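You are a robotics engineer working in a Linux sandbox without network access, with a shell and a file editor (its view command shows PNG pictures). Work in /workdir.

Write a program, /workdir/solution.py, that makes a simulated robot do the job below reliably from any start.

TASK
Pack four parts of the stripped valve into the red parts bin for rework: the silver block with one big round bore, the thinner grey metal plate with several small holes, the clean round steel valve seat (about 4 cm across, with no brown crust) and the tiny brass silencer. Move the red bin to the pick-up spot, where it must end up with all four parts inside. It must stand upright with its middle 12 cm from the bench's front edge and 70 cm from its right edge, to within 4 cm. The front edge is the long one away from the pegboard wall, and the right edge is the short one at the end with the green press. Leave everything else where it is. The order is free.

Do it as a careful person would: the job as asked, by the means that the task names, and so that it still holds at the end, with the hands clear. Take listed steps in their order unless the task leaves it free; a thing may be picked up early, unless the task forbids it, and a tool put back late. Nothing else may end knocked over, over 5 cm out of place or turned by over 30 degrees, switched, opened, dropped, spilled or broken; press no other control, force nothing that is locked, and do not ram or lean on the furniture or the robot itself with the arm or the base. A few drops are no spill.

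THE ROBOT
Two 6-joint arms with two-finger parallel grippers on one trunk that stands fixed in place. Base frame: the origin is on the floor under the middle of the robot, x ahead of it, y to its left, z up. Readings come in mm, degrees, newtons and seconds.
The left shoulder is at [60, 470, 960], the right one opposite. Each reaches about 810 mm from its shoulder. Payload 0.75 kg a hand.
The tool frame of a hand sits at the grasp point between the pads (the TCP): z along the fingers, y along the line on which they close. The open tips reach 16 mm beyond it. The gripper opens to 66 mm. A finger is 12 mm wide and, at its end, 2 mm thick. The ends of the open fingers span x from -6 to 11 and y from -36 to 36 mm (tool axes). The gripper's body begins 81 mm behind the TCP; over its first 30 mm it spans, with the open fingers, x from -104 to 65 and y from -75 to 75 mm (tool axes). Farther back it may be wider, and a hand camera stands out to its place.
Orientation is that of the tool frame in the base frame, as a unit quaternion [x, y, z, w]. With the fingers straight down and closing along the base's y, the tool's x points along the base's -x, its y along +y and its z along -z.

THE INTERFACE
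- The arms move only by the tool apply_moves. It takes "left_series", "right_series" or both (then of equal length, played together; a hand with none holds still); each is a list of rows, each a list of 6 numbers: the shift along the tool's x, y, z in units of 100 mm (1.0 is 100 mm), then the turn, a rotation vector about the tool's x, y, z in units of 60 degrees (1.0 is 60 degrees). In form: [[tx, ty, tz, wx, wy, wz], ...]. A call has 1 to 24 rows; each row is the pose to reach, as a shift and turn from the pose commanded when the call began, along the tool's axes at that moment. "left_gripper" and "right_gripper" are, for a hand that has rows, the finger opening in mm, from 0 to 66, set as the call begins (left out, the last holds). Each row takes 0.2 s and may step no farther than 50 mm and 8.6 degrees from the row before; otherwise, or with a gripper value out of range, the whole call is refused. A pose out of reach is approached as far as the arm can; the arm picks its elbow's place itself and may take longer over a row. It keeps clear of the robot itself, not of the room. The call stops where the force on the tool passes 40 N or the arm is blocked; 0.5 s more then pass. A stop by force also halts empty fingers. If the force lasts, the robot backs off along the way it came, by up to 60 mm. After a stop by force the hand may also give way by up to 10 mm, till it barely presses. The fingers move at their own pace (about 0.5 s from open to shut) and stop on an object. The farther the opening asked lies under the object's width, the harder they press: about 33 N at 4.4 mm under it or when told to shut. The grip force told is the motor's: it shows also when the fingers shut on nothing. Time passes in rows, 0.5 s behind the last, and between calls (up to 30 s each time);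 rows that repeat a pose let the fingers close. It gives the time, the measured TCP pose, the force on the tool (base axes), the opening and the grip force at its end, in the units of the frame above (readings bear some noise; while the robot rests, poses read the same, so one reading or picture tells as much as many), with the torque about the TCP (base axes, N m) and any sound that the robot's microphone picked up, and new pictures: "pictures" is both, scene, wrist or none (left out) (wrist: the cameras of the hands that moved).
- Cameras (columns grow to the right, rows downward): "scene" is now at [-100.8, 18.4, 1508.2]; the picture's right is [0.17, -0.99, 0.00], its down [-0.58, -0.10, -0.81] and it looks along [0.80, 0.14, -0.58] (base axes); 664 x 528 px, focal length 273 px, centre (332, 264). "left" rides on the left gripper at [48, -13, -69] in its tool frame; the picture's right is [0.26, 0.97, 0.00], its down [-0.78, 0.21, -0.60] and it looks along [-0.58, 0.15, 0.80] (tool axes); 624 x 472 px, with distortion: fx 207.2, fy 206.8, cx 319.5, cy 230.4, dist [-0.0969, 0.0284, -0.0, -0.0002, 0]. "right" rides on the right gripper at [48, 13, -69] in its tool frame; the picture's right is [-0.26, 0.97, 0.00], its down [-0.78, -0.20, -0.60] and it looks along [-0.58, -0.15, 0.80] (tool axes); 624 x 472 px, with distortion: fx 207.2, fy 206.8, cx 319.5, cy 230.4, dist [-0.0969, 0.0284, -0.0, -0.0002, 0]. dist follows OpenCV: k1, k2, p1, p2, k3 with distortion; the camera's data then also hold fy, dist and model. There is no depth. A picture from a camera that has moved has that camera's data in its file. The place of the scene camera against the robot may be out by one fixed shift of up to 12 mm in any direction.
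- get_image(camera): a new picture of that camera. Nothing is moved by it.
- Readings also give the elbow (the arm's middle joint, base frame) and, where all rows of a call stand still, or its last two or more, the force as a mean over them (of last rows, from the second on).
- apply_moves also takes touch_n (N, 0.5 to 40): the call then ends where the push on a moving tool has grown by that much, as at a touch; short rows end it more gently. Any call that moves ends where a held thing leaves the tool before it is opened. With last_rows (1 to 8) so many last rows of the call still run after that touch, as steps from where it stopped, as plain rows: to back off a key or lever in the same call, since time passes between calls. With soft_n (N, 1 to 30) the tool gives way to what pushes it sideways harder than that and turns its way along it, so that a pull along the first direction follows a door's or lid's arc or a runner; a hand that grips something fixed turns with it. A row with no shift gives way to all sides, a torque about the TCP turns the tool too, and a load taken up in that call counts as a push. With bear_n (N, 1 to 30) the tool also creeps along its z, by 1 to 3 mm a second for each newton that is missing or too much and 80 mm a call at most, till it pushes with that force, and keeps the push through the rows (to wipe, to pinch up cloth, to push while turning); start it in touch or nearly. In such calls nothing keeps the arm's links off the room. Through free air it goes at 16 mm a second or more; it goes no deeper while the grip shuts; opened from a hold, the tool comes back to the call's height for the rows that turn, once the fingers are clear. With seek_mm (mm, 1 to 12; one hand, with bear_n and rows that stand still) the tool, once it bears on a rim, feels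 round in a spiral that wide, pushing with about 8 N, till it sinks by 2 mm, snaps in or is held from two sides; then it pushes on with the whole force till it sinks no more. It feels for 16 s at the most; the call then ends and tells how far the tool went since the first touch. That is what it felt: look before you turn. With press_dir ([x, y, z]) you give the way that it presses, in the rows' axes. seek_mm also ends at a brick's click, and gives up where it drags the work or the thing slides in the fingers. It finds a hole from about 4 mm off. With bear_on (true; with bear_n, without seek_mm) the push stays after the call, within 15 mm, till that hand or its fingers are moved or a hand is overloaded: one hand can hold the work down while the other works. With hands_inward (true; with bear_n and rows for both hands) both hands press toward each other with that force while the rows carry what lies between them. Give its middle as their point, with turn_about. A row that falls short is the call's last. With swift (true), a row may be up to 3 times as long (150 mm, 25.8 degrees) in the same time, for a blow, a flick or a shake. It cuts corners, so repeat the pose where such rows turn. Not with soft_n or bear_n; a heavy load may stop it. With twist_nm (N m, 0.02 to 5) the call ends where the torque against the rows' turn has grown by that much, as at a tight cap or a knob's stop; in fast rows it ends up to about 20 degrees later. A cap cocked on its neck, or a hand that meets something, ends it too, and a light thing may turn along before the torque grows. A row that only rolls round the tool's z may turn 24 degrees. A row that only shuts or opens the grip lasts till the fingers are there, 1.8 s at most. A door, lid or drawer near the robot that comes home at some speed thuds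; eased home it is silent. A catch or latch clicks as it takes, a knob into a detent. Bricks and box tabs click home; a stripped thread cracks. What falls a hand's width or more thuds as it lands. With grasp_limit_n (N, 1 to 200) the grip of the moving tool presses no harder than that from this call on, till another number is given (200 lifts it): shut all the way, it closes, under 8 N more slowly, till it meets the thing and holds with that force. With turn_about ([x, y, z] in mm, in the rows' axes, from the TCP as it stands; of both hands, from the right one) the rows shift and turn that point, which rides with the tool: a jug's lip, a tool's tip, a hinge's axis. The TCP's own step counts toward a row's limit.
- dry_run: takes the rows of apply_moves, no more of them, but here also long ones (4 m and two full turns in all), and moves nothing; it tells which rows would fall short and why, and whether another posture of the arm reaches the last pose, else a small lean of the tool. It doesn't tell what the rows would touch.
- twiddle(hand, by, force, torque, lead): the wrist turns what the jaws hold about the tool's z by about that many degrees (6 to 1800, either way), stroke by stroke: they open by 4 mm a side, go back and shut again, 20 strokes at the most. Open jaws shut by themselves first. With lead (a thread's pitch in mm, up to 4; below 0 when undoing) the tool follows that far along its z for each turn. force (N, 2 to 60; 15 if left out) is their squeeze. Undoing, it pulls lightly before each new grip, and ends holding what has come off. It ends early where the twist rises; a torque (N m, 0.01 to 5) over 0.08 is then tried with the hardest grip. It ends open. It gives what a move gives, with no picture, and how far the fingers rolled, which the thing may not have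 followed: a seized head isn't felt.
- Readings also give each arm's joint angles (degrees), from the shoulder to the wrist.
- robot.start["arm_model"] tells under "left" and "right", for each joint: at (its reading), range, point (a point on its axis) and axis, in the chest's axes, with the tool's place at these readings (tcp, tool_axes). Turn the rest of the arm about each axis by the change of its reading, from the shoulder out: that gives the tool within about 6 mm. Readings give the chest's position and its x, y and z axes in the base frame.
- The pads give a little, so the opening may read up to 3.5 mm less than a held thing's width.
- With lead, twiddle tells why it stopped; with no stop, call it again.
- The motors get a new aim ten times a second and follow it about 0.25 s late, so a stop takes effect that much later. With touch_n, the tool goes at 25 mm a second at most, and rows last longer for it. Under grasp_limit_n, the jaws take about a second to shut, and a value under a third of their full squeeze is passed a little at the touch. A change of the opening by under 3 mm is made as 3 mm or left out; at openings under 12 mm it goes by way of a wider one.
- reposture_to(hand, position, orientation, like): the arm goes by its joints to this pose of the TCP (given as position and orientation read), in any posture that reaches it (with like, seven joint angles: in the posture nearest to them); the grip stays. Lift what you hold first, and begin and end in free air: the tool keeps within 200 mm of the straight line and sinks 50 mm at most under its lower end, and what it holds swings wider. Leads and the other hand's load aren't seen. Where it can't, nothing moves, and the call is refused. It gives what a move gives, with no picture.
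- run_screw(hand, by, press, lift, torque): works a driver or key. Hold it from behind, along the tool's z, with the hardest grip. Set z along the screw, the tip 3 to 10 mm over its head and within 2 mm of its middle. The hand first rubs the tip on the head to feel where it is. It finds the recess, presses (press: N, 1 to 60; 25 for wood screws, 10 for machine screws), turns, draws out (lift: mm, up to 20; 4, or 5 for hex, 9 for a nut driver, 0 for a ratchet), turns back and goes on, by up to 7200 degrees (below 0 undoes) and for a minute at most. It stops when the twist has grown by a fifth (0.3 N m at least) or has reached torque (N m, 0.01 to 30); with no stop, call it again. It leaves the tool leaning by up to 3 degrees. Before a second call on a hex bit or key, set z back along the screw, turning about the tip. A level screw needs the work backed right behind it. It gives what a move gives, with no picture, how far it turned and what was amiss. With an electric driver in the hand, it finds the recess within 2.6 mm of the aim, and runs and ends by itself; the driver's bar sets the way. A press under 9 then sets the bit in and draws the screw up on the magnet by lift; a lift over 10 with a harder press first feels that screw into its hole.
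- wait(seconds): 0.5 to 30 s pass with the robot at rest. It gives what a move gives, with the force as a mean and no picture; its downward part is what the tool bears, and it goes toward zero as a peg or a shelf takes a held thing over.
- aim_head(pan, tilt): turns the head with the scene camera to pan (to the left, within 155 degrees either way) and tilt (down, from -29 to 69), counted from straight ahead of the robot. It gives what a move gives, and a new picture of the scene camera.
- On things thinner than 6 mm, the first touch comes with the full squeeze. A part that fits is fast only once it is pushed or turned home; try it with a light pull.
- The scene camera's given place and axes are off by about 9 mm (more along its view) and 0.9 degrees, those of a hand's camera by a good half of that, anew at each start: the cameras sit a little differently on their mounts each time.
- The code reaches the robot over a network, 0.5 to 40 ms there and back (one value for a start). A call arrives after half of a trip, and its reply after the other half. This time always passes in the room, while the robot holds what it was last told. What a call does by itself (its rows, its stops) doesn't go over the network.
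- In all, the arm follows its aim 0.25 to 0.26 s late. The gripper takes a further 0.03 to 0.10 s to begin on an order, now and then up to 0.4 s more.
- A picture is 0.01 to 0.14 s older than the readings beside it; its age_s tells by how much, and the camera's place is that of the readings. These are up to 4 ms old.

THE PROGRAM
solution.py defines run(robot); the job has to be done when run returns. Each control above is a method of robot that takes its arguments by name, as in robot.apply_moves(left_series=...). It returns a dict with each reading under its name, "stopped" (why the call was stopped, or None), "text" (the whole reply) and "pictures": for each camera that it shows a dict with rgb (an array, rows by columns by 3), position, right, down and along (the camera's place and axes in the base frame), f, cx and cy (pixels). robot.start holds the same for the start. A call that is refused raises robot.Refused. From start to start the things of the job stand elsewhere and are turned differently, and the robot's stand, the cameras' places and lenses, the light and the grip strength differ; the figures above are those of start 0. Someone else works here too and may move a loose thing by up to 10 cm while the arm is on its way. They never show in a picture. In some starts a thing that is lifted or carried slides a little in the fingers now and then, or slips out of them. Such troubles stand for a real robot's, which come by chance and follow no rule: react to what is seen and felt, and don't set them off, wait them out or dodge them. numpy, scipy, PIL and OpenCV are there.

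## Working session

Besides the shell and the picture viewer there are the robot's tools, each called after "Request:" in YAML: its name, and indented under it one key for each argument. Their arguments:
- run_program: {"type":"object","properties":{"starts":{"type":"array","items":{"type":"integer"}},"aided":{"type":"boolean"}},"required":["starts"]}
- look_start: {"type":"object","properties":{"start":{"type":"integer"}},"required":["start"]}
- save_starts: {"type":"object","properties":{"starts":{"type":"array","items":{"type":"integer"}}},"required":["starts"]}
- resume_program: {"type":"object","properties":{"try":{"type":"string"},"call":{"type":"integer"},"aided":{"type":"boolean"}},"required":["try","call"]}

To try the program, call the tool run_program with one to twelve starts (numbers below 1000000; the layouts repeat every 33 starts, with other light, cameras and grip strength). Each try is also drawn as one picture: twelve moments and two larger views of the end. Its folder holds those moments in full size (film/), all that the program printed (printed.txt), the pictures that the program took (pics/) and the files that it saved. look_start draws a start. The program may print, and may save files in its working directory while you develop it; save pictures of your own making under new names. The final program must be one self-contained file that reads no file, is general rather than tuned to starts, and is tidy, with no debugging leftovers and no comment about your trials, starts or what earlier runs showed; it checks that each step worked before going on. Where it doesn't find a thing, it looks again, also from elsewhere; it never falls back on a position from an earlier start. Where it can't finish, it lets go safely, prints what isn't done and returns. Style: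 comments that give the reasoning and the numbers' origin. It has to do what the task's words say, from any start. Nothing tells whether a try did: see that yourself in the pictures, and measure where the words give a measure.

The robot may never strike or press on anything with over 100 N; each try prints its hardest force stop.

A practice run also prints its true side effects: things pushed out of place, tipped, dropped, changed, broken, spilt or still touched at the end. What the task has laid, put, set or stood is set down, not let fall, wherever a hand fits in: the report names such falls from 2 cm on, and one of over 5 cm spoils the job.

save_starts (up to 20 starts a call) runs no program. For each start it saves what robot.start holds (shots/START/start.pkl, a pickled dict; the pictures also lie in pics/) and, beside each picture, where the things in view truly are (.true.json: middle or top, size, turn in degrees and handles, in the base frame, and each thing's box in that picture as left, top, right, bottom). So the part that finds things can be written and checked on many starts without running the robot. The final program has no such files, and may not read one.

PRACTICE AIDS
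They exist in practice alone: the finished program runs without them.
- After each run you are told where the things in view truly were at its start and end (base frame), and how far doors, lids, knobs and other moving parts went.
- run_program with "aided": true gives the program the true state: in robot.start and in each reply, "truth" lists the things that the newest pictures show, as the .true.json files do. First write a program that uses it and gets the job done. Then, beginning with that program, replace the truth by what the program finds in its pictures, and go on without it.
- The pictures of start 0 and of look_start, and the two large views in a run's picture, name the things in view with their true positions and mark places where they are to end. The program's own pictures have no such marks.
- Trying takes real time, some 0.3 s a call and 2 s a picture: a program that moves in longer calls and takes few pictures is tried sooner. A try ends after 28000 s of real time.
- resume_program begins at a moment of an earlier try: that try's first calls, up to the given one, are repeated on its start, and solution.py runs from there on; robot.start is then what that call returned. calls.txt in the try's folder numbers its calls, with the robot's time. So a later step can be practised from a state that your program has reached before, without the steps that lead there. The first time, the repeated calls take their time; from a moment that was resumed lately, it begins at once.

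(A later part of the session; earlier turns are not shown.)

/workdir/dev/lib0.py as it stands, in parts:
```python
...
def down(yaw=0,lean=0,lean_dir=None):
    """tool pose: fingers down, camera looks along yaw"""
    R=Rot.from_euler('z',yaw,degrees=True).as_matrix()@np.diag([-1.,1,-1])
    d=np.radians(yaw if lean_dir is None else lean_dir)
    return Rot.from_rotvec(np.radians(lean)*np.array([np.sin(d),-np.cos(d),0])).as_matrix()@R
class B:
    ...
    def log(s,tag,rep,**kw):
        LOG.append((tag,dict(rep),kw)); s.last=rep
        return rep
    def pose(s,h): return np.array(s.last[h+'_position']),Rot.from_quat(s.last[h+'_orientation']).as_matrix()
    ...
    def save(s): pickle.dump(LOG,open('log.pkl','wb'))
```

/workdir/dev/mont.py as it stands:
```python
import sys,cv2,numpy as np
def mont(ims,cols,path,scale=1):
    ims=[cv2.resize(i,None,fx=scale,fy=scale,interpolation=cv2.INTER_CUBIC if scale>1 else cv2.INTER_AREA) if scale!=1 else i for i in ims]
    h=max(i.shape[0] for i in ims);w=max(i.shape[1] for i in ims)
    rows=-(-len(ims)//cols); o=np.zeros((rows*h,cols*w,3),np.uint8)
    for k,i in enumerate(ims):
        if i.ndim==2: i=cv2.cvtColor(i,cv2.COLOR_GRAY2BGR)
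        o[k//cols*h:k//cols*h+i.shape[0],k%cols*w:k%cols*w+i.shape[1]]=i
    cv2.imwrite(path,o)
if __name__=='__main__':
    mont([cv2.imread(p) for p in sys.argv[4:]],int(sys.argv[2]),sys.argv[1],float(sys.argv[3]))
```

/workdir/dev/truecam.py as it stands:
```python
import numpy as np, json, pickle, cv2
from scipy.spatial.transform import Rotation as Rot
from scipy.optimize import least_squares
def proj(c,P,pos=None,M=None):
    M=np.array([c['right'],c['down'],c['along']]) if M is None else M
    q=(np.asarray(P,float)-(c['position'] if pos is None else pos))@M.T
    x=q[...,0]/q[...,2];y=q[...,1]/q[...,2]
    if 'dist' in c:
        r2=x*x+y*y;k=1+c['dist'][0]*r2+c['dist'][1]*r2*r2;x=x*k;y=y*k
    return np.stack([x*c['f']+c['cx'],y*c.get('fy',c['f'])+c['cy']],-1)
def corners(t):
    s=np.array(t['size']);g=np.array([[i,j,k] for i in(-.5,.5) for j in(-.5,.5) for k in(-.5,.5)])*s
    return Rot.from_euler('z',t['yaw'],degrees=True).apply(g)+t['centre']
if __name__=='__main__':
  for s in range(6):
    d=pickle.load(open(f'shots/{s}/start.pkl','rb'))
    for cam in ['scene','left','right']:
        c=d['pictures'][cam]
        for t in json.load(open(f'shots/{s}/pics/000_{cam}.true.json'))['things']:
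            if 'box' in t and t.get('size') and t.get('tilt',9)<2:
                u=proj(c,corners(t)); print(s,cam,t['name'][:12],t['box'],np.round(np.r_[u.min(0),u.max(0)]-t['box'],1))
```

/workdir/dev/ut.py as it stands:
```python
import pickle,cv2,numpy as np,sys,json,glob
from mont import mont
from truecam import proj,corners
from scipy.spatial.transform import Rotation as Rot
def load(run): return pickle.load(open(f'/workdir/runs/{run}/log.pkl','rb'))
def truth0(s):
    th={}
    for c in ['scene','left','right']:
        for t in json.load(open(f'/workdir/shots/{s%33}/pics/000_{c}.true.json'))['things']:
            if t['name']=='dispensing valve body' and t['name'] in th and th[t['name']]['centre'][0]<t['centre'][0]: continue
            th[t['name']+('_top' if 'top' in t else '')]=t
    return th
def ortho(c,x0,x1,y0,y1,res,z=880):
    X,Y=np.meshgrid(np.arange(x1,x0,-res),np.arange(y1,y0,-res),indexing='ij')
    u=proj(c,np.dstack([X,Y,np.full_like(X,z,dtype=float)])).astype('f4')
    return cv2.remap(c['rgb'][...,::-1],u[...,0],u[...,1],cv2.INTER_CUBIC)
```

Request:
run_program:
  starts: [0]
  aided: true

```text
start 0: the program ran to its end; ended at 72 s after 48 calls; force stops 0; side effects: none; picture: runs/006_start0/film.png
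truly, at the start (base frame, mm): valve seat middle [551.0, 241.0, 899.0], turned -76.0 degrees; rework bin top [424.0, -71.0, 884.0], turned -3.0 degrees; cylinder block middle [322.0, 112.0, 894.0], turned -176.0 degrees; manifold plate middle [363.0, 372.0, 888.0], turned 155.0 degrees; rework bin middle [424.0, -71.0, 920.0], turned -3.0 degrees; workbench top top [630.0, 150.0, 880.0], turned -90.0 degrees; dust cap middle [605.0, -155.0, 948.0], turned -86.0 degrees; vice jaw middle [310.0, 1010.0, 950.0], slid to 0.0 (shut 0.0, open 80.0); vice screw bar middle [235.0, 1010.0, 926.0], turned to 0.0 degrees (shut 0.0, open 200.0); dispensing valve body middle [604.0, -155.0, 916.0], turned -86.0 degrees; solenoid coil middle [590.0, 625.0, 895.0], turned -80.0 degrees; coil tester switch middle [578.0, 525.0, 892.0], turned to -25.0 degrees (shut -25.0, open 25.0)
truly, at the end (base frame, mm): valve seat middle [551.0, 241.0, 899.0], turned -76.0 degrees; rework bin top [424.0, -71.0, 884.0], turned -3.0 degrees; brass silencer middle [610.0, -197.0, 886.0], turned 133.0 degrees; cylinder block middle [322.0, 112.0, 894.0], turned -176.0 degrees; manifold plate middle [363.0, 372.0, 888.0], turned 155.0 degrees; rework bin middle [424.0, -71.0, 920.0], turned -3.0 degrees; workbench top top [630.0, 150.0, 880.0], turned -90.0 degrees; dust cap middle [605.0, -155.0, 948.0], turned -86.0 degrees; hex key middle [595.0, -320.0, 881.0], turned -85.0 degrees; dispensing valve body middle [604.0, -155.0, 916.0], turned -86.0 degrees; dust cap middle [700.0, -160.0, 948.0], turned -97.0 degrees; dispensing valve body middle [699.0, -160.0, 916.0], turned -97.0 degrees; clamp bar middle [794.0, -305.0, 1038.0], turned to 82.0 degrees (shut -3.0, open 90.0); dust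 cap middle [795.0, -150.0, 948.0], turned -87.0 degrees; tester power switch middle [738.0, -438.0, 928.0], turned to -25.0 degrees (shut -25.0, open 25.0); dispensing valve body middle [794.0, -150.0, 916.0], turned -87.0 degrees
truly, parts that move: vice jaw slides from 0 (shut) to 80 (open) mm: 0 at the start, 0 to 0 on the way, 0 at the end; vice screw bar turns from 0 (shut) to 200 (open) degrees: 0 at the start, 0 to 0 on the way, 0 at the end; coil tester switch turns from -25 (shut) to 25 (open) degrees: -25 at the start, -25 to -25 on the way, -25 at the end; gland nut turns from 0 (shut) to 360 (open) degrees: 0 at the start, 0 to 0 on the way, 0 at the end; measure button slides from 0 (shut) to 3 (open) mm: -0 at the start, -0 to -0 on the way, -0 at the end; parts scale tare button slides from 0 (shut) to 2 (open) mm: -0 at the start, -0 to -0 on the way, -0 at the end; clamp pad slides from 0 (shut) to 3 (open) mm: -0 at the start, -0 to -0 on the way, -0 at the end; clamp bar turns from -3 (shut) to 90 (open) degrees: 82 at the start, 82 to 82 on the way, 82 at the end
rce on the tool changed by as much as was asked; the commanded pose now lies on the row's line, as far along as the tool got
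['t: 37.4', 'left_position: [502.6, 419.5, 920.8]']
[501.4, 419.4, 922.5] [-11.0, 2.2, -3.3]
[501.1, 419.2, 927.1] [-6.9, 1.7, -6.6]
go left t 40.7 aim [340 480 925] err [ 4.8 -0.1  1.5] rot [-0.3 -0.3 -0.2] F [12.2, -0.7, 0.0] w 65.9 None
go left t 41.4 aim [340 480 925] err [-1.   0.4 -0.7] rot [-0.3  0.  -0.2] F [13.5, 1.3, -0.5] w 65.9 None
touch8 left t 43.8 aim [340 480 875] err [ 1.6 -0.6 21.7] rot [ 0.2 -1.6  0.5] F [0.6, 0.0, -1.6] w 65.9 stopped in row 10 (left hand): the force on the tool changed by as much as was asked; the commanded pose now lies on the row's line, as far along as the tool got
['t: 43.8', 'left_position: [341.6, 479.4, 896.7]']
[339.5, 478.8, 896.9] [0.3, 0.7, -1.1]
[336.2, 478.6, 899.9] [0.8, -0.1, -9.9]
go left t 47.2 aim [500 420 925] err [-1.5  2.9 12. ] rot [ 0.2 -1.5 -0.1] F [-14.7, 1.9, -1.3] w 65.9 None
go left t 47.9 aim [500 420 925] err [ 1.6 -0.2  0.5] rot [ 0.2  0.1 -0.1] F [-16.2, 1.9, -2.3] w 65.9 None
touch8 left t 50.3 aim [500 420 875] err [ 4.3 -1.5 21.7] rot [-0.1 -0.3 -0.5] F [3.4, 0.3, 2.0] w 65.9 stopped in row 9 (left hand): the force on the tool changed by as much as was asked; the commanded pose now lies on the row's line, as far along as the tool got
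['t: 50.3', 'left_position: [504.3, 418.5, 896.7]']
[502.1, 418.8, 896.7] [-2.5, 1.3, -2.0]
[499.7, 418.9, 900.1] [-5.0, 1.5, -6.5]
go left t 55.1 aim [ 200  680 1150] err [-3.3  0.6  0.5] rot [-0.6 -1.8 -0.5] F [-4.4, -9.0, -9.2] w 65.9 None
go right t 59.0 aim [ 400 -300 1050] err [-3.5 -4.9 -4.7] rot [-1.2  0.5 -0.3] F [-13.2, -4.7, -5.6] w 65.9 None
side right t 60.5 aim [ 420 -230  960] err [3.  3.9 4.2] rot [ 0.1 -0.7  0.4] F [3.6, -0.2, 6.8] w 65.9 None
go right t 61.6 aim [ 420 -230 1050] err [ -1.    2.5 -20.3] rot [-0.7  2.  -0.1] F [-1.3, 0.5, -9.4] w 65.9 None
side right t 64.6 aim [ 300 -100 1020] err [ 1.7 -4.4 14.1] rot [ 0.6 -2.   0.1] F [-4.0, -14.9, -5.3] w 65.9 None
side right t 67.5 aim [ 400 -100 1020] err [-0.8  2.8 -0.7] rot [ 0.   0.3 -0.1] F [-19.0, -20.0, -10.6] w 65.9 None
go right t 69.3 aim [ 560 -260 1020] err [  3.3   0.  -12.4] rot [-0.3  1.4  0.5] F [18.9, 7.3, 4.3] w 65.9 None
side right t 70.8 aim [ 580 -235  915] err [ 2.4  0.9 18.3] rot [ 0.4 -1.4 -0.4] F [3.3, 0.2, 5.7] w 65.9 None
go right t 72.0 aim [ 560 -260 1020] err [ -1.4   2.9 -26.2] rot [-0.6  2.6  0.2] F [-0.6, 0.2, -9.5] w 65.9 None
```

```bash
cd /workdir; sed -n 1,42p runs/006_start0/printed.txt | cut -c1-135 | grep -v "^\['t"; cd dev; python3 -c "
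from ut import *
L=load('006_start0')
P=[list(r['pictures'].values())[0]['rgb'][...,::-1] for t,r,k in L if t=='side']
ims=[cv2.resize(p[110:270,240:400],None,fx=2.6,fy=2.6,interpolation=cv2.INTER_CUBIC) for p in P[:3]+P[6:]]
mont(ims,4,'../v/a.png')
mont([p[:400] for p in P[3:6]],3,'../v/b.png')
"
```

```text
go right t 3.5 aim [ 200 -680 1150] err [-2.3  2.6 -8.1] rot [ 1.8 -0.1  0.2] F [-5.9, 9.4, -10.2] w 65.9 None
go left t 6.2 aim [ 400  300 1050] err [-2.8  3.2 -3.9] rot [0.8 0.8 0.4] F [-10.0, 6.1, -4.5] w 65.9 None
side left t 8.2 aim [500 260 930] err [ 2.3 -3.2  1.5] rot [ 0.4 -0.2 -0.6] F [-11.4, 7.0, 1.3] w 65.9 None
go left t 9.7 aim [ 400  300 1000] err [ 4.1 -2.7 -7.9] rot [-0.   0.1  0.4] F [12.5, -4.3, 0.0] w 65.9 None
side left t 11.4 aim [340 165 930] err [-1.   3.5 12.7] rot [-0.3 -1.1 -0.3] F [1.3, 0.2, 6.4] w 65.9 None
go left t 12.3 aim [ 340  165 1000] err [  0.1   0.7 -19.5] rot [1.2 1.7 0.3] F [1.9, -0.7, -8.4] w 65.9 None
go left t 14.2 aim [ 330  430 1000] err [-1.9 -2.5  4.9] rot [-1.5 -0.4 -0.2] F [3.6, -0.1, -4.3] w 65.9 None
side left t 15.7 aim [340 420 925] err [3.4 3.  7.6] rot [ 0.1 -1.1 -0.1] F [0.1, 2.4, 7.8] w 65.9 None
go left t 18.0 aim [ 340  450 1000] err [-4.  -1.8 -4.7] rot [-0.3 -0.1  0.3] F [-10.7, 1.6, -5.7] w 65.9 None
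go left t 18.9 aim [340 480 925] err [ 2.5 -1.   6.5] rot [ 0.2 -0.3 -0.2] F [0.8, -1.5, 5.0] w 65.9 None
go left t 19.6 aim [340 480 925] err [-0.3  0.5 -1.4] rot [ 0.2  0.3 -0.2] F [0.4, -1.7, 6.7] w 65.9 None
touch2 left t 21.8 aim [340 480 875] err [ 0.8  0.9 21.5] rot [-0.2  0.1  0. ] F [-1.2, 0.9, -2.0] w 65.9 stopped in row 8 (left hand):
[338.4, 480.7, 896.8] [-7.9, -0.9, -2.8]
[336.3, 481.1, 900.1] [1.0, -0.2, -10.0]
go left t 25.1 aim [500 420 925] err [-0.1  4.  11.1] rot [ 0.1 -1.1  0.3] F [-15.0, 2.5, -2.0] w 65.9 None
go left t 25.8 aim [500 420 925] err [ 1.1 -0.7  3. ] rot [ 0.3 -0.2 -0.1] F [-9.2, 2.1, 2.7] w 65.9 None
touch2 left t 26.8 aim [500 420 875] err [ 1.6 -1.2 49.9] rot [ 0.2 -0.1 -0.1] F [-4.2, 0.3, -3.9] w 65.9 stopped in row 2 (left hand):
[501.5, 418.3, 927.8] [-12.6, 2.2, -4.2]
[501.4, 418.3, 933.0] [-7.9, 1.5, -6.2]
go left t 30.1 aim [340 480 925] err [ 2.6 -1.4 -0.6] rot [-0.2  0.1 -0.2] F [12.9, -1.3, 0.5] w 65.9 None
go left t 30.8 aim [340 480 925] err [0.2 0.4 0. ] rot [-0.3 -0.1  0. ] F [13.7, -0.2, -1.3] w 65.9 None
touch4 left t 32.2 aim [340 480 875] err [-0.9  0.7 44.4] rot [-0.3 -0.7  0. ] F [-2.6, -1.6, -3.1] w 65.9 stopped in row 4 (left hand)
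[338.9, 480.7, 919.5] [-2.2, -0.3, -3.7]
[337.0, 480.3, 924.9] [1.0, 1.3, -9.3]
go left t 35.5 aim [500 420 925] err [-1.6  1.4 10.6] rot [ 0.1 -1.3  0.3] F [-13.9, 2.4, -2.9] w 65.9 None
go left t 36.2 aim [500 420 925] err [0.9 0.5 0.4] rot [ 0.2 -0.1  0.1] F [-15.9, 2.2, -1.3] w 65.9 None
touch4 left t 37.4 aim [500 420 875] err [ 2.6 -0.5 45.8] rot [0.2 0.1 0. ] F [-2.9, 1.0, -3.2] w 65.9 stopped in row 3 (left hand): th
[501.4, 419.4, 922.5] [-11.0, 2.2, -3.3]
[501.1, 419.2, 927.1] [-6.9, 1.7, -6.6]
go left t 40.7 aim [340 480 925] err [ 4.8 -0.1  1.5] rot [-0.3 -0.3 -0.2] F [12.2, -0.7, 0.0] w 65.9 None
go left t 41.4 aim [340 480 925] err [-1.   0.4 -0.7] rot [-0.3  0.  -0.2] F [13.5, 1.3, -0.5] w 65.9 None
touch8 left t 43.8 aim [340 480 875] err [ 1.6 -0.6 21.7] rot [ 0.2 -1.6  0.5] F [0.6, 0.0, -1.6] w 65.9 stopped in row 10 (left hand):
[339.5, 478.8, 896.9] [0.3, 0.7, -1.1]
[336.2, 478.6, 899.9] [0.8, -0.1, -9.9]
go left t 47.2 aim [500 420 925] err [-1.5  2.9 12. ] rot [ 0.2 -1.5 -0.1] F [-14.7, 1.9, -1.3] w 65.9 None
go left t 47.9 aim [500 420 925] err [ 1.6 -0.2  0.5] rot [ 0.2  0.1 -0.1] F [-16.2, 1.9, -2.3] w 65.9 None
touch8 left t 50.3 aim [500 420 875] err [ 4.3 -1.5 21.7] rot [-0.1 -0.3 -0.5] F [3.4, 0.3, 2.0] w 65.9 stopped in row 9 (left hand): t
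```

View /workdir/v/a.png

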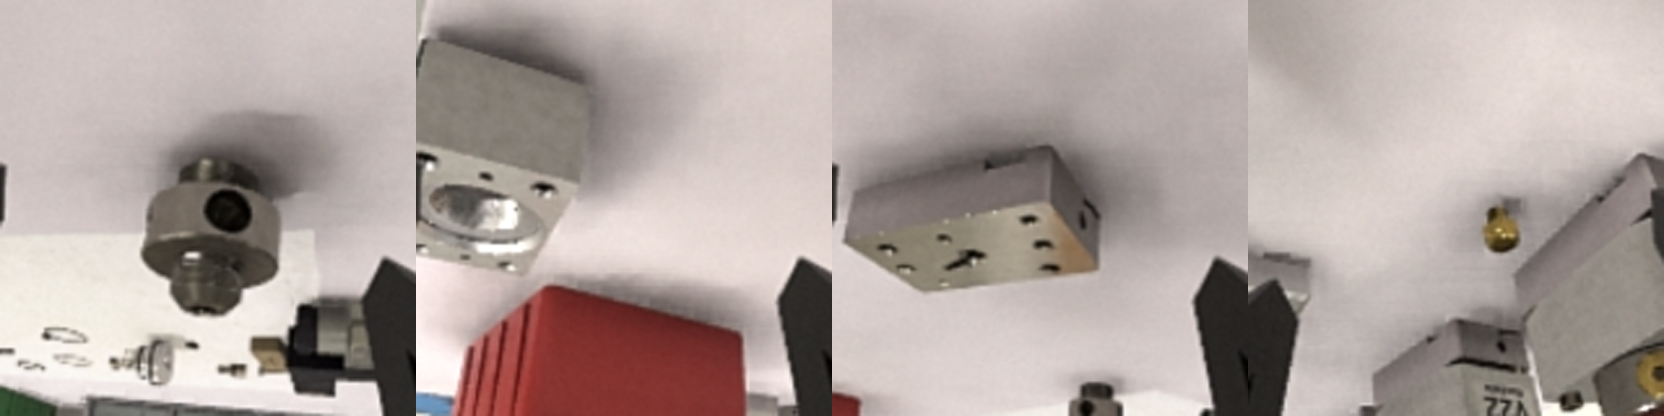

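View /workdir/v/b.png

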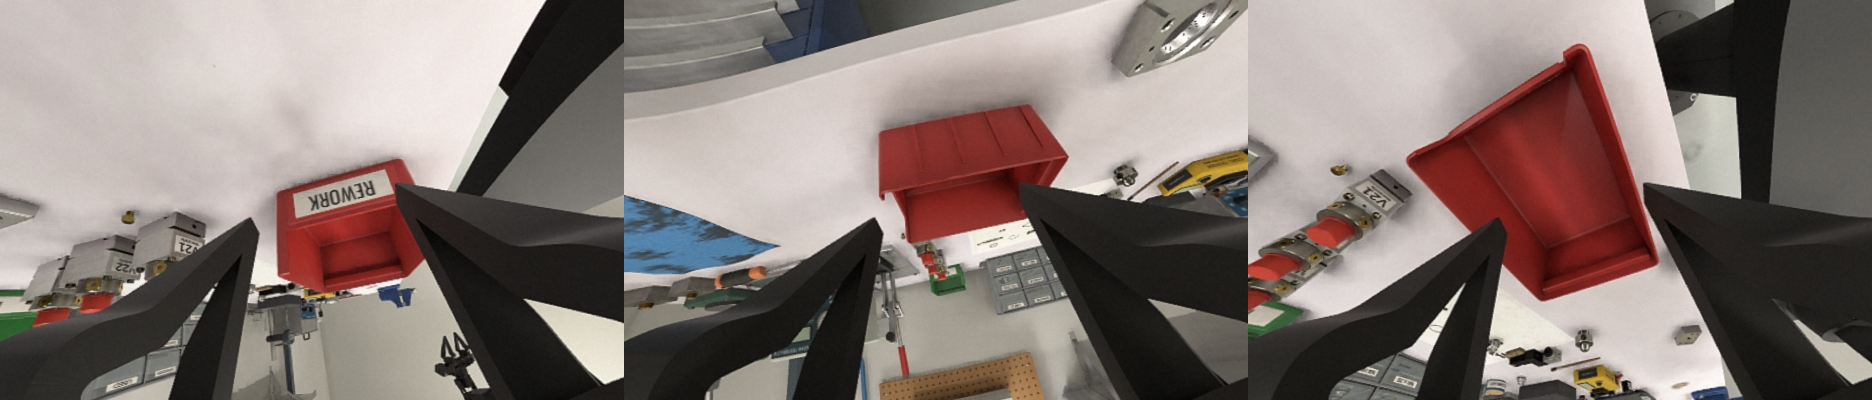

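```bash
cd /workdir
cat > dev/e5.py <<'E'
def run(robot):
    b=B(robot); rng=np.random.default_rng(1)
    cmd={h:b.pose(h) for h in('left','right')}
    def go(T,hold=0,step=40,tag='m'):
        for k in range(3):
            a={};n=1
            D={}
            for h,(p,R) in T.items():
                p0,R0=cmd[h]; t=R0.T@(np.array(p)-p0); w=Rot.from_matrix(R0.T@R).as_rotvec(degrees=True)
                n=int(max(n,np.ceil(np.linalg.norm(t)/step),np.ceil(np.linalg.norm(w)/8))); D[h]=(t,w)
            m=min(n,20)
            for h,(t,w) in D.items():
                rows=[list(np.r_[t/100,w/60]*(i+1)/n) for i in range(m)]; a[h+'_series']=rows+[rows[-1]]*hold
                p0,R0=cmd[h]; cmd[h]=(p0+R0@t*m/n,R0@Rot.from_rotvec(w*m/n,degrees=True).as_matrix())
            b.log(tag,robot.apply_moves(**a),cmd=dict(cmd),hold=hold)
            if m==n: break
    try:
        for (x,y,z,yaw) in [(330,250,1020,0),(480,200,1020,-40),(300,480,1020,-90),(400,130,1030,30)]:
            base={'left':(np.array([x,y,z]),down(yaw)),'right':(np.array([x,-y,z]),down(-yaw))}
            go(base); go(base,hold=3,tag='still')
            for k in range(12):
                s=[25,25,8,3][k%4]
                T={h:(p+rng.uniform(-s,s,3),Rot.from_rotvec(rng.uniform(-s,s,3)/5,degrees=True).as_matrix()@R) for h,(p,R) in base.items()}
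                if s<25: T={h:(cmd[h][0]+rng.uniform(-s,s,3),cmd[h][1]) for h in base}
                go(T,hold=2*(k%2),step=[40,10][k//6])
                if k%3==0: go(T,hold=2,tag='still')
    finally: b.save()
E
cat dev/lib0.py dev/e5.py > solution.py
```

```text
(no output)
```

Request:
run_program:
  starts: [3,29]
  aided: true

```text
start 3: the program ran to its end; ended at 86 s after 72 calls; force stops 0; side effects: none; picture: runs/007_start3/film.png
truly, at the start (base frame, mm): valve seat middle [464.0, 106.0, 899.0], turned 93.0 degrees; rework bin top [486.0, -3.0, 884.0], turned -97.0 degrees; cylinder block middle [503.0, 164.0, 894.0], turned 93.0 degrees; manifold plate middle [452.0, 305.0, 888.0], turned 10.0 degrees; rework bin middle [486.0, -3.0, 920.0], turned -97.0 degrees; workbench top top [630.0, 100.0, 880.0], turned -90.0 degrees; dust cap middle [605.0, -205.0, 948.0], turned -86.0 degrees; dispensing valve body middle [604.0, -205.0, 916.0], turned -86.0 degrees
truly, at the end (base frame, mm): valve seat middle [464.0, 106.0, 899.0], turned 93.0 degrees; rework bin top [486.0, -3.0, 884.0], turned -97.0 degrees; brass silencer middle [498.0, -173.0, 886.0], turned -164.0 degrees; cylinder block middle [503.0, 164.0, 894.0], turned 93.0 degrees; manifold plate middle [452.0, 305.0, 888.0], turned 10.0 degrees; rework bin middle [486.0, -3.0, 920.0], turned -97.0 degrees; workbench top top [630.0, 100.0, 880.0], turned -90.0 degrees; dust cap middle [605.0, -205.0, 948.0], turned -86.0 degrees; dispensing valve body middle [604.0, -205.0, 916.0], turned -86.0 degrees; gland nut middle [653.0, 214.0, 891.0], turned to 0.0 degrees (shut 0.0, open 360.0); connector screw middle [659.0, 243.0, 891.0], turned -88.0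 degrees; coil connector middle [660.0, 237.0, 891.0], turned -88.0 degrees; dust cap middle [700.0, -210.0, 948.0], turned -97.0 degrees; dispensing valve body middle [699.0, -210.0, 916.0], turned -97.0 degrees; grease brush middle [650.0, 335.0, 883.0], turned 2.0 degrees; solenoid valve middle [715.0, 233.0, 891.0], turned -88.0 degrees
truly, parts that move: coil tester switch turns from -25 (shut) to 25 (open) degrees: -25 at the start, -25 to -25 on the way, -25 at the end; gland nut turns from 0 (shut) to 360 (open) degrees: 0 at the start, 0 to 0 on the way, 0 at the end

start 29: the program ran to its end; ended at 86 s after 72 calls; force stops 0; side effects: none; picture: runs/007_start29/film.png
truly, at the start (base frame, mm): valve seat middle [512.0, 81.0, 899.0], turned -58.0 degrees; rework bin top [365.0, -11.0, 884.0], turned -20.0 degrees; cylinder block middle [364.0, 150.0, 894.0], turned 52.0 degrees; manifold plate middle [436.0, 238.0, 888.0], turned 151.0 degrees; rework bin middle [365.0, -11.0, 920.0], turned -20.0 degrees; workbench top top [630.0, 100.0, 880.0], turned -90.0 degrees; dust cap middle [605.0, -205.0, 948.0], turned -86.0 degrees; dispensing valve body middle [604.0, -205.0, 916.0], turned -86.0 degrees
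truly, at the end (base frame, mm): valve seat middle [512.0, 81.0, 899.0], turned -58.0 degrees; rework bin top [365.0, -11.0, 884.0], turned -20.0 degrees; brass silencer middle [558.0, -146.0, 886.0], turned 18.0 degrees; cylinder block middle [364.0, 150.0, 894.0], turned 52.0 degrees; manifold plate middle [436.0, 238.0, 888.0], turned 151.0 degrees; rework bin middle [365.0, -11.0, 920.0], turned -20.0 degrees; workbench top top [630.0, 100.0, 880.0], turned -90.0 degrees; dust cap middle [605.0, -205.0, 948.0], turned -86.0 degrees; dispensing valve body middle [604.0, -205.0, 916.0], turned -86.0 degrees; gland nut middle [653.0, 214.0, 891.0], turned to 0.0 degrees (shut 0.0, open 360.0); connector screw middle [659.0, 243.0, 891.0], turned -88.0 degrees; coil connector middle [659.0, 237.0, 891.0], turned -88.0 degrees; dust cap middle [700.0, -210.0, 948.0], turned -97.0 degrees; dispensing valve body middle [699.0, -210.0, 916.0], turned -97.0 degrees; grease brush middle [650.0, 335.0, 883.0], turned 2.0 degrees; solenoid valve middle [715.0, 233.0, 891.0], turned -88.0 degrees
truly, parts that move: gland nut turns from 0 (shut) to 360 (open) degrees: 0 at the start, 0 to 0 on the way, 0 at the end; coil tester switch turns from -25 (shut) to 25 (open) degrees: -25 at the start, -25 to -25 on the way, -25 at the end
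```

```bash
cd /workdir/dev; cat > kin.py <<'E'
import numpy as np
from scipy.spatial.transform import Rotation as Rot
SH={'left':np.array([60,470,960.]),'right':np.array([60,-470,960.])}
SG={'left':np.array([-1,1,1,-1,1,-1]),'right':np.ones(6)}
def Rz(a): return Rot.from_euler('z',a,degrees=True).as_matrix()
def Ry(a): return Rot.from_euler('y',a,degrees=True).as_matrix()
def fk(h,q):
    a,s,e,r,p,w=q; R=Rz(a)@Ry(s+e)@Rz(r)@Ry(p)@Rz(w)
    return SH[h]+Rz(a)@(Ry(s)@[60,0,300]+Ry(s+e)@[0,0,300])+199.7*R[:,2],R
def ik(h,P,R):
    c=P-199.7*R[:,2]-SH[h]; a=np.degrees(np.arctan2(c[1],c[0])); d=np.linalg.norm(c); u=np.hypot(60,300)
    el=np.degrees(np.arctan2(np.hypot(*c[:2]),c[2]))
    s=el-np.degrees(np.arccos((u*u+d*d-300**2)/(2*u*d)))-11.31
    e=180-np.degrees(np.arccos((u*u+300**2-d*d)/(2*u*300)))+11.31
    r,p,w=Rot.from_matrix((Rz(a)@Ry(s+e)).T@R).as_euler('ZYZ',degrees=True)
    return np.array([a,s,e,r,p,w])
def qread(h,r): return np.delete(r[h+'_joint angles'],2)*SG[h]
def jac(h,q):
    p,R=fk(h,q);J=[]
    for i in range(6):
        p1,R1=fk(h,q+np.eye(6)[i]*1e-3); J.append(np.r_[(p1-p)/1000,Rot.from_matrix(R1@R.T).as_rotvec()]/np.radians(1e-3))
    return np.array(J).T
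E
python3 -c "
from ut import *;from kin import *
np.set_printoptions(precision=2,suppress=True,linewidth=170)
for run in ['007_start3','007_start29']:
  L=load(run)
  for h in ['left','right']:
    O=[];T=[];M=[];E=[];qp=qread(h,L[0][1])
    for t,r,k in L[1:]:
        q=qread(h,r);p,R=fk(h,q);E.append(p-r[h+'_position'])
        q=ik(h,np.array(r[h+'_position']),Rot.from_quat(r[h+'_orientation']).as_matrix())
        o=ik(h,*k['cmd'][h])-q; tau=jac(h,q).T@np.r_[r[h+'_force'],r[h+'_ft_torque']]
        O.append(o);T.append(tau);M.append(q-qp);qp=q
        if run=='007_start3' and h=='right' and len(O)<38: print(t,k['hold'],'moved',M[-1],'off',o,'tau',tau)
    O,T,M=map(np.array,(O,T,M))
    print(run,h,'fkerr',np.abs(E).max(0))
    print(' pos',np.array([np.median(O[M[:,j]>.3,j]) for j in range(6)]),np.array([np.std(O[M[:,j]>.3,j]) for j in range(6)]))
    print(' neg',np.array([np.median(O[M[:,j]<-.3,j]) for j in range(6)]),np.array([np.std(O[M[:,j]<-.3,j]) for j in range(6)]))
    print(' fit',[np.round(np.r_[np.polyfit(T[:,j],O[:,j],1),np.corrcoef(T[:,j],O[:,j])[0,1]],2).tolist() for j in range(6)])
"
```

```text
007_start3 left fkerr [0.7  0.84 0.68]
 pos [-0.15  0.78  0.3   0.64  0.4  -0.29] [0.39 0.22 0.14 0.31 0.23 0.46]
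 neg [-0.37 -1.37 -0.75  0.33 -0.2  -0.36] [0.27 0.35 0.28 0.3  0.27 0.26]
 fit [[-0.28, -0.31, -0.31], [0.15, -0.54, 0.25], [-0.1, -0.19, -0.88], [-0.53, 0.53, -0.34], [0.06, 0.13, 0.51], [-1.59, -0.34, -0.16]]
m 0 moved [-20.72 -14.91  45.33   0.17 -29.94 -20.67] off [ 0.09 -1.56  0.87 -0.37 -0.49  0.14] tau [ 0.29 -0.37 -4.55  0.15 -2.6   0.05]
still 3 moved [-0.13 -0.14  0.35 -0.   -0.2  -0.02] off [ 0.22 -1.41  0.53 -0.37 -0.29  0.16] tau [ 0.27 -0.28 -4.47  0.05 -2.5   0.05]
m 0 moved [-1.04  2.68 -4.86 -1.8   5.16 -1.33] off [ 0.25  0.92 -1.02 -0.74  0.85  0.25] tau [0.05 1.11 4.6  0.23 2.13 0.03]
still 2 moved [ 0.09  0.22 -0.34 -0.17  0.26  0.1 ] off [ 0.16  0.7  -0.68 -0.56  0.59  0.15] tau [-0.04  0.94  4.12  0.19  1.91  0.02]
m 2 moved [ 1.79 -6.56  6.88  0.04 -2.69 -2.3 ] off [ 0.52 -0.78 -0.06 -0.27  0.15  0.19] tau [-0.11 -0.35 -4.61 -0.23 -2.47 -0.01]
m 0 moved [ 1.17 -0.89  0.07 -0.02  0.59  0.58] off [ 0.44 -0.71 -0.3  -0.22  0.58  0.67] tau [-0.27  0.31 -2.8  -0.3  -2.51 -0.  ]
m 2 moved [ 0.03 -0.05 -0.03  0.09  0.    0.02] off [ 0.45 -0.08 -0.89 -0.31  0.61  0.69] tau [-0.06  1.9   2.93 -0.14  0.41 -0.07]
still 2 moved [ 0.02 -0.01 -0.03  0.    0.04  0.02] off [ 0.43 -0.07 -0.86 -0.31  0.57  0.67] tau [ 0.07  1.64  1.95 -0.06 -0.1  -0.04]
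m 0 moved [-0.21 -1.25  1.93  2.86 -7.09  4.13] off [ 0.08 -0.75  0.01 -0.13 -0.17  0.63] tau [ 0.42 -0.44 -4.29  0.13 -2.31 -0.1 ]
m 2 moved [ -0.85  10.72 -12.4   -1.02   9.81   2.22] off [ 0.01  0.63 -0.67 -0.48  0.38  0.39] tau [ 0.17  0.72  4.77  0.16  2.54 -0.04]
m 0 moved [-0.2   0.65 -0.91 -0.01  0.26  0.03] off [ 0.14  0.83 -0.65 -0.48  0.16  0.3 ] tau [ 0.14  1.11  4.62  0.14  2.3  -0.03]
still 2 moved [-0.03  0.04 -0.07 -0.    0.03 -0.03] off [ 0.17  0.79 -0.57 -0.48  0.13  0.33] tau [0.36 0.93 4.34 0.3  2.19 0.03]
m 2 moved [ 0.03  0.16 -0.14  0.01 -0.03  0.14] off [ 0.3   0.68 -0.46 -0.47  0.12  0.34] tau [-0.11  1.35  4.77 -0.03  2.25 -0.04]
m 0 moved [  0.75 -10.35  16.83  -2.46  -9.26  -1.92] off [ 0.43 -1.14  0.68 -0.56 -0.31 -0.  ] tau [-0.07 -0.38 -4.61  0.02 -2.44  0.04]
m 2 moved [-1.23  3.41 -2.73  0.42 -3.15  2.07] off [ 0.04  0.51 -0.35 -0.34 -0.34  0.71] tau [ 0.15  1.    4.35  0.02  2.75 -0.06]
still 2 moved [ 0.02 -0.01 -0.03 -0.08 -0.05  0.04] off [ 0.02  0.52 -0.33 -0.26 -0.28  0.66] tau [ 0.12  0.91  3.86 -0.03  2.49 -0.08]
m 0 moved [-0.86  0.14 -1.69  0.24  1.06 -0.49] off [ 0.1   0.68 -0.47 -0.46  0.16  0.31] tau [0.35 0.95 4.5  0.16 2.19 0.01]
m 2 moved [ 0.07  0.29 -0.15 -0.09 -0.07 -0.02] off [ 0.39  0.76 -0.51 -0.38  0.06  0.7 ] tau [-0.09  1.01  4.36 -0.12  2.45 -0.06]
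m 0 moved [ -5.77  29.86 -45.41   2.08  17.86 -49.12] off [-0.    0.88 -1.28 -0.45  0.5  -0.42] tau [0.52 2.4  5.98 0.14 4.15 0.03]
still 3 moved [ 0.02  0.46 -0.77 -0.11  0.33 -0.14] off [-0.02  0.42 -0.51 -0.34  0.17 -0.28] tau [0.57 2.43 5.6  0.11 3.73 0.03]
m 0 moved [ -3.57   7.74 -16.57   2.5   10.79  -4.09] off [ 0.    1.04 -1.78 -0.34  1.02 -0.35] tau [ 0.07  3.09  5.67 -0.16  4.49  0.07]
still 2 moved [-0.13  0.47 -0.84  0.29  0.69 -0.29] off [ 0.13  0.57 -0.94 -0.63  0.34 -0.06] tau [ 0.51  2.89  5.64 -0.02  4.58  0.05]
m 2 moved [ 2.74 -9.59 21.88 -1.99 -9.93  1.99] off [ 0.5  -1.39 -0.27 -0.56  0.16  0.67] tau [-0.09 -1.03 -5.83  0.1  -4.42 -0.07]
m 0 moved [-0.23 -0.29 -0.2  -0.08  0.74  0.03] off [ 0.12 -1.44 -0.91 -0.51  0.61  0.04] tau [ 0.03  3.61  1.98  0.12 -0.57  0.02]
m 2 moved [ 0.01 -0.   -0.5   0.03  0.03  0.01] off [ 0.24 -0.7  -1.05 -0.53  0.49  0.16] tau [-0.1   3.29  3.11  0.04  0.93  0.02]
still 2 moved [-0.01  0.03 -0.12 -0.    0.09 -0.  ] off [ 0.25 -0.73 -0.93 -0.53  0.39  0.16] tau [ 0.09  2.38  2.13  0.1   0.57 -0.01]
m 0 moved [-1.15 -1.    0.82  1.29 -2.46  4.15] off [ 0.22 -1.68  0.5  -0.53 -0.44  0.63] tau [ 0.42 -1.11 -5.81  0.17 -4.41 -0.05]
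m 2 moved [ 1.5  -2.06  6.06  0.25 -7.91  1.97] off [ 0.43 -1.62  0.35 -0.51 -0.22  0.31] tau [-0.97  1.11 -1.48 -0.44 -1.94 -0.05]
m 0 moved [ 0.42 -1.08  2.99 -0.06 -1.67  0.23] off [ 0.36 -1.77  0.54 -0.47 -0.5   0.36] tau [-0.2  -0.76 -5.66 -0.03 -4.1  -0.06]
still 2 moved [ 0.06 -0.11  0.19 -0.03 -0.2   0.06] off [ 0.3  -1.66  0.35 -0.44 -0.31  0.3 ] tau [-0.49 -0.52 -5.15 -0.11 -3.78 -0.03]
m 2 moved [-0.16 -0.06  0.33  0.09 -0.41 -0.07] off [ 0.09 -1.62  0.43 -0.5  -0.28 -0.02] tau [ 0.29 -1.57 -5.89  0.26 -3.83  0.04]
m 0 moved [  0.34  14.67 -32.2   -6.37  20.98  -5.81] off [ 0.24  0.3  -0.43 -0.8   0.28 -0.2 ] tau [-0.54  3.56  6.26  0.09  4.98 -0.01]
m 2 moved [-0.68 -9.02 24.45  4.04 -8.93  5.24] off [ 0.07 -1.88  0.46 -0.55 -0.28  0.51] tau [-0.06 -1.24 -5.89 -0.1  -4.25  0.01]
still 2 moved [-0.01 -0.01  0.   -0.    0.01 -0.01] off [ 0.08 -1.87  0.46 -0.54 -0.29  0.52] tau [ 0.06 -1.04 -5.47 -0.13 -4.02 -0.05]
m 0 moved [-0.9  -0.   -0.51  0.11  0.34 -0.39] off [ 0.15 -1.41 -0.16 -0.74  0.04  0.06] tau [ 0.49  3.12  2.64  0.17  0.27 -0.  ]
m 2 moved [-0.01 -0.06  0.02 -0.03 -0.07 -0.01] off [ 0.12 -1.21  0.12 -0.72 -0.34  0.03] tau [ 0.25  1.04 -0.06  0.09 -0.39  0.06]
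m 0 moved [-33.31 -50.3   58.48   0.59 -15.28 -88.65] off [-0.06 -0.63  0.25 -0.97  0.01  0.24] tau [ 0.17 -0.24 -3.65  0.04 -2.64 -0.06]
007_start3 right fkerr [0.67 0.86 0.66]
 pos [ 0.43  0.57  0.28 -0.41  0.38  0.65] [0.27 0.21 0.28 0.34 0.29 0.42]
 neg [ 0.09 -1.14 -0.69 -0.56 -0.22  0.19] [0.31 0.47 0.36 0.36 0.22 0.41]
 fit [[-0.34, 0.32, -0.38], [0.34, -0.55, 0.53], [-0.1, -0.22, -0.8], [-0.24, -0.58, -0.16], [0.06, 0.06, 0.43], [-4.65, 0.35, -0.43]]
007_start29 left fkerr [0.85 0.71 0.7 ]
 pos [-0.2   0.58  0.48  0.71  0.07 -0.27] [0.33 0.3  0.25 0.26 0.46 0.38]
 neg [-0.41 -1.14 -0.62  0.33 -0.29 -0.39] [0.32 0.46 0.64 0.25 0.25 0.37]
 fit [[-0.26, -0.35, -0.31], [0.14, -0.57, 0.26], [-0.08, -0.01, -0.63], [-0.4, 0.52, -0.27], [0.02, -0.11, 0.21], [-0.15, -0.37, -0.02]]
007_start29 right fkerr [0.84 0.64 0.79]
 pos [ 0.35  0.66  0.21 -0.31  0.34  0.39] [0.3  0.2  0.26 0.31 0.25 0.44]
 neg [ 0.12 -1.05 -0.8  -0.69 -0.23  0.05] [0.34 0.44 0.32 0.33 0.22 0.4 ]
 fit [[-0.25, 0.32, -0.27], [0.33, -0.49, 0.6], [-0.09, -0.26, -0.82], [-0.25, -0.51, -0.16], [0.05, 0.02, 0.51], [-3.06, 0.33, -0.28]]
```

```bash
cd /workdir
cd dev; python3 -c "
from ut import *
ims=[]
for s in [0,1,3,6,7,8,9,10]:
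    L=load(f'005_start{s}'); bx,by,_=truth0(s)['workbench top_top']['top']
    H=[r['pictures']['scene'] for t,r,k in L if t=='head']
    ims.append(ortho(H[0],bx-480,bx+300,by-1400,by-300,2.6))
mont(ims,4,'../v/a.png')
"
```

```text
(no output)
```

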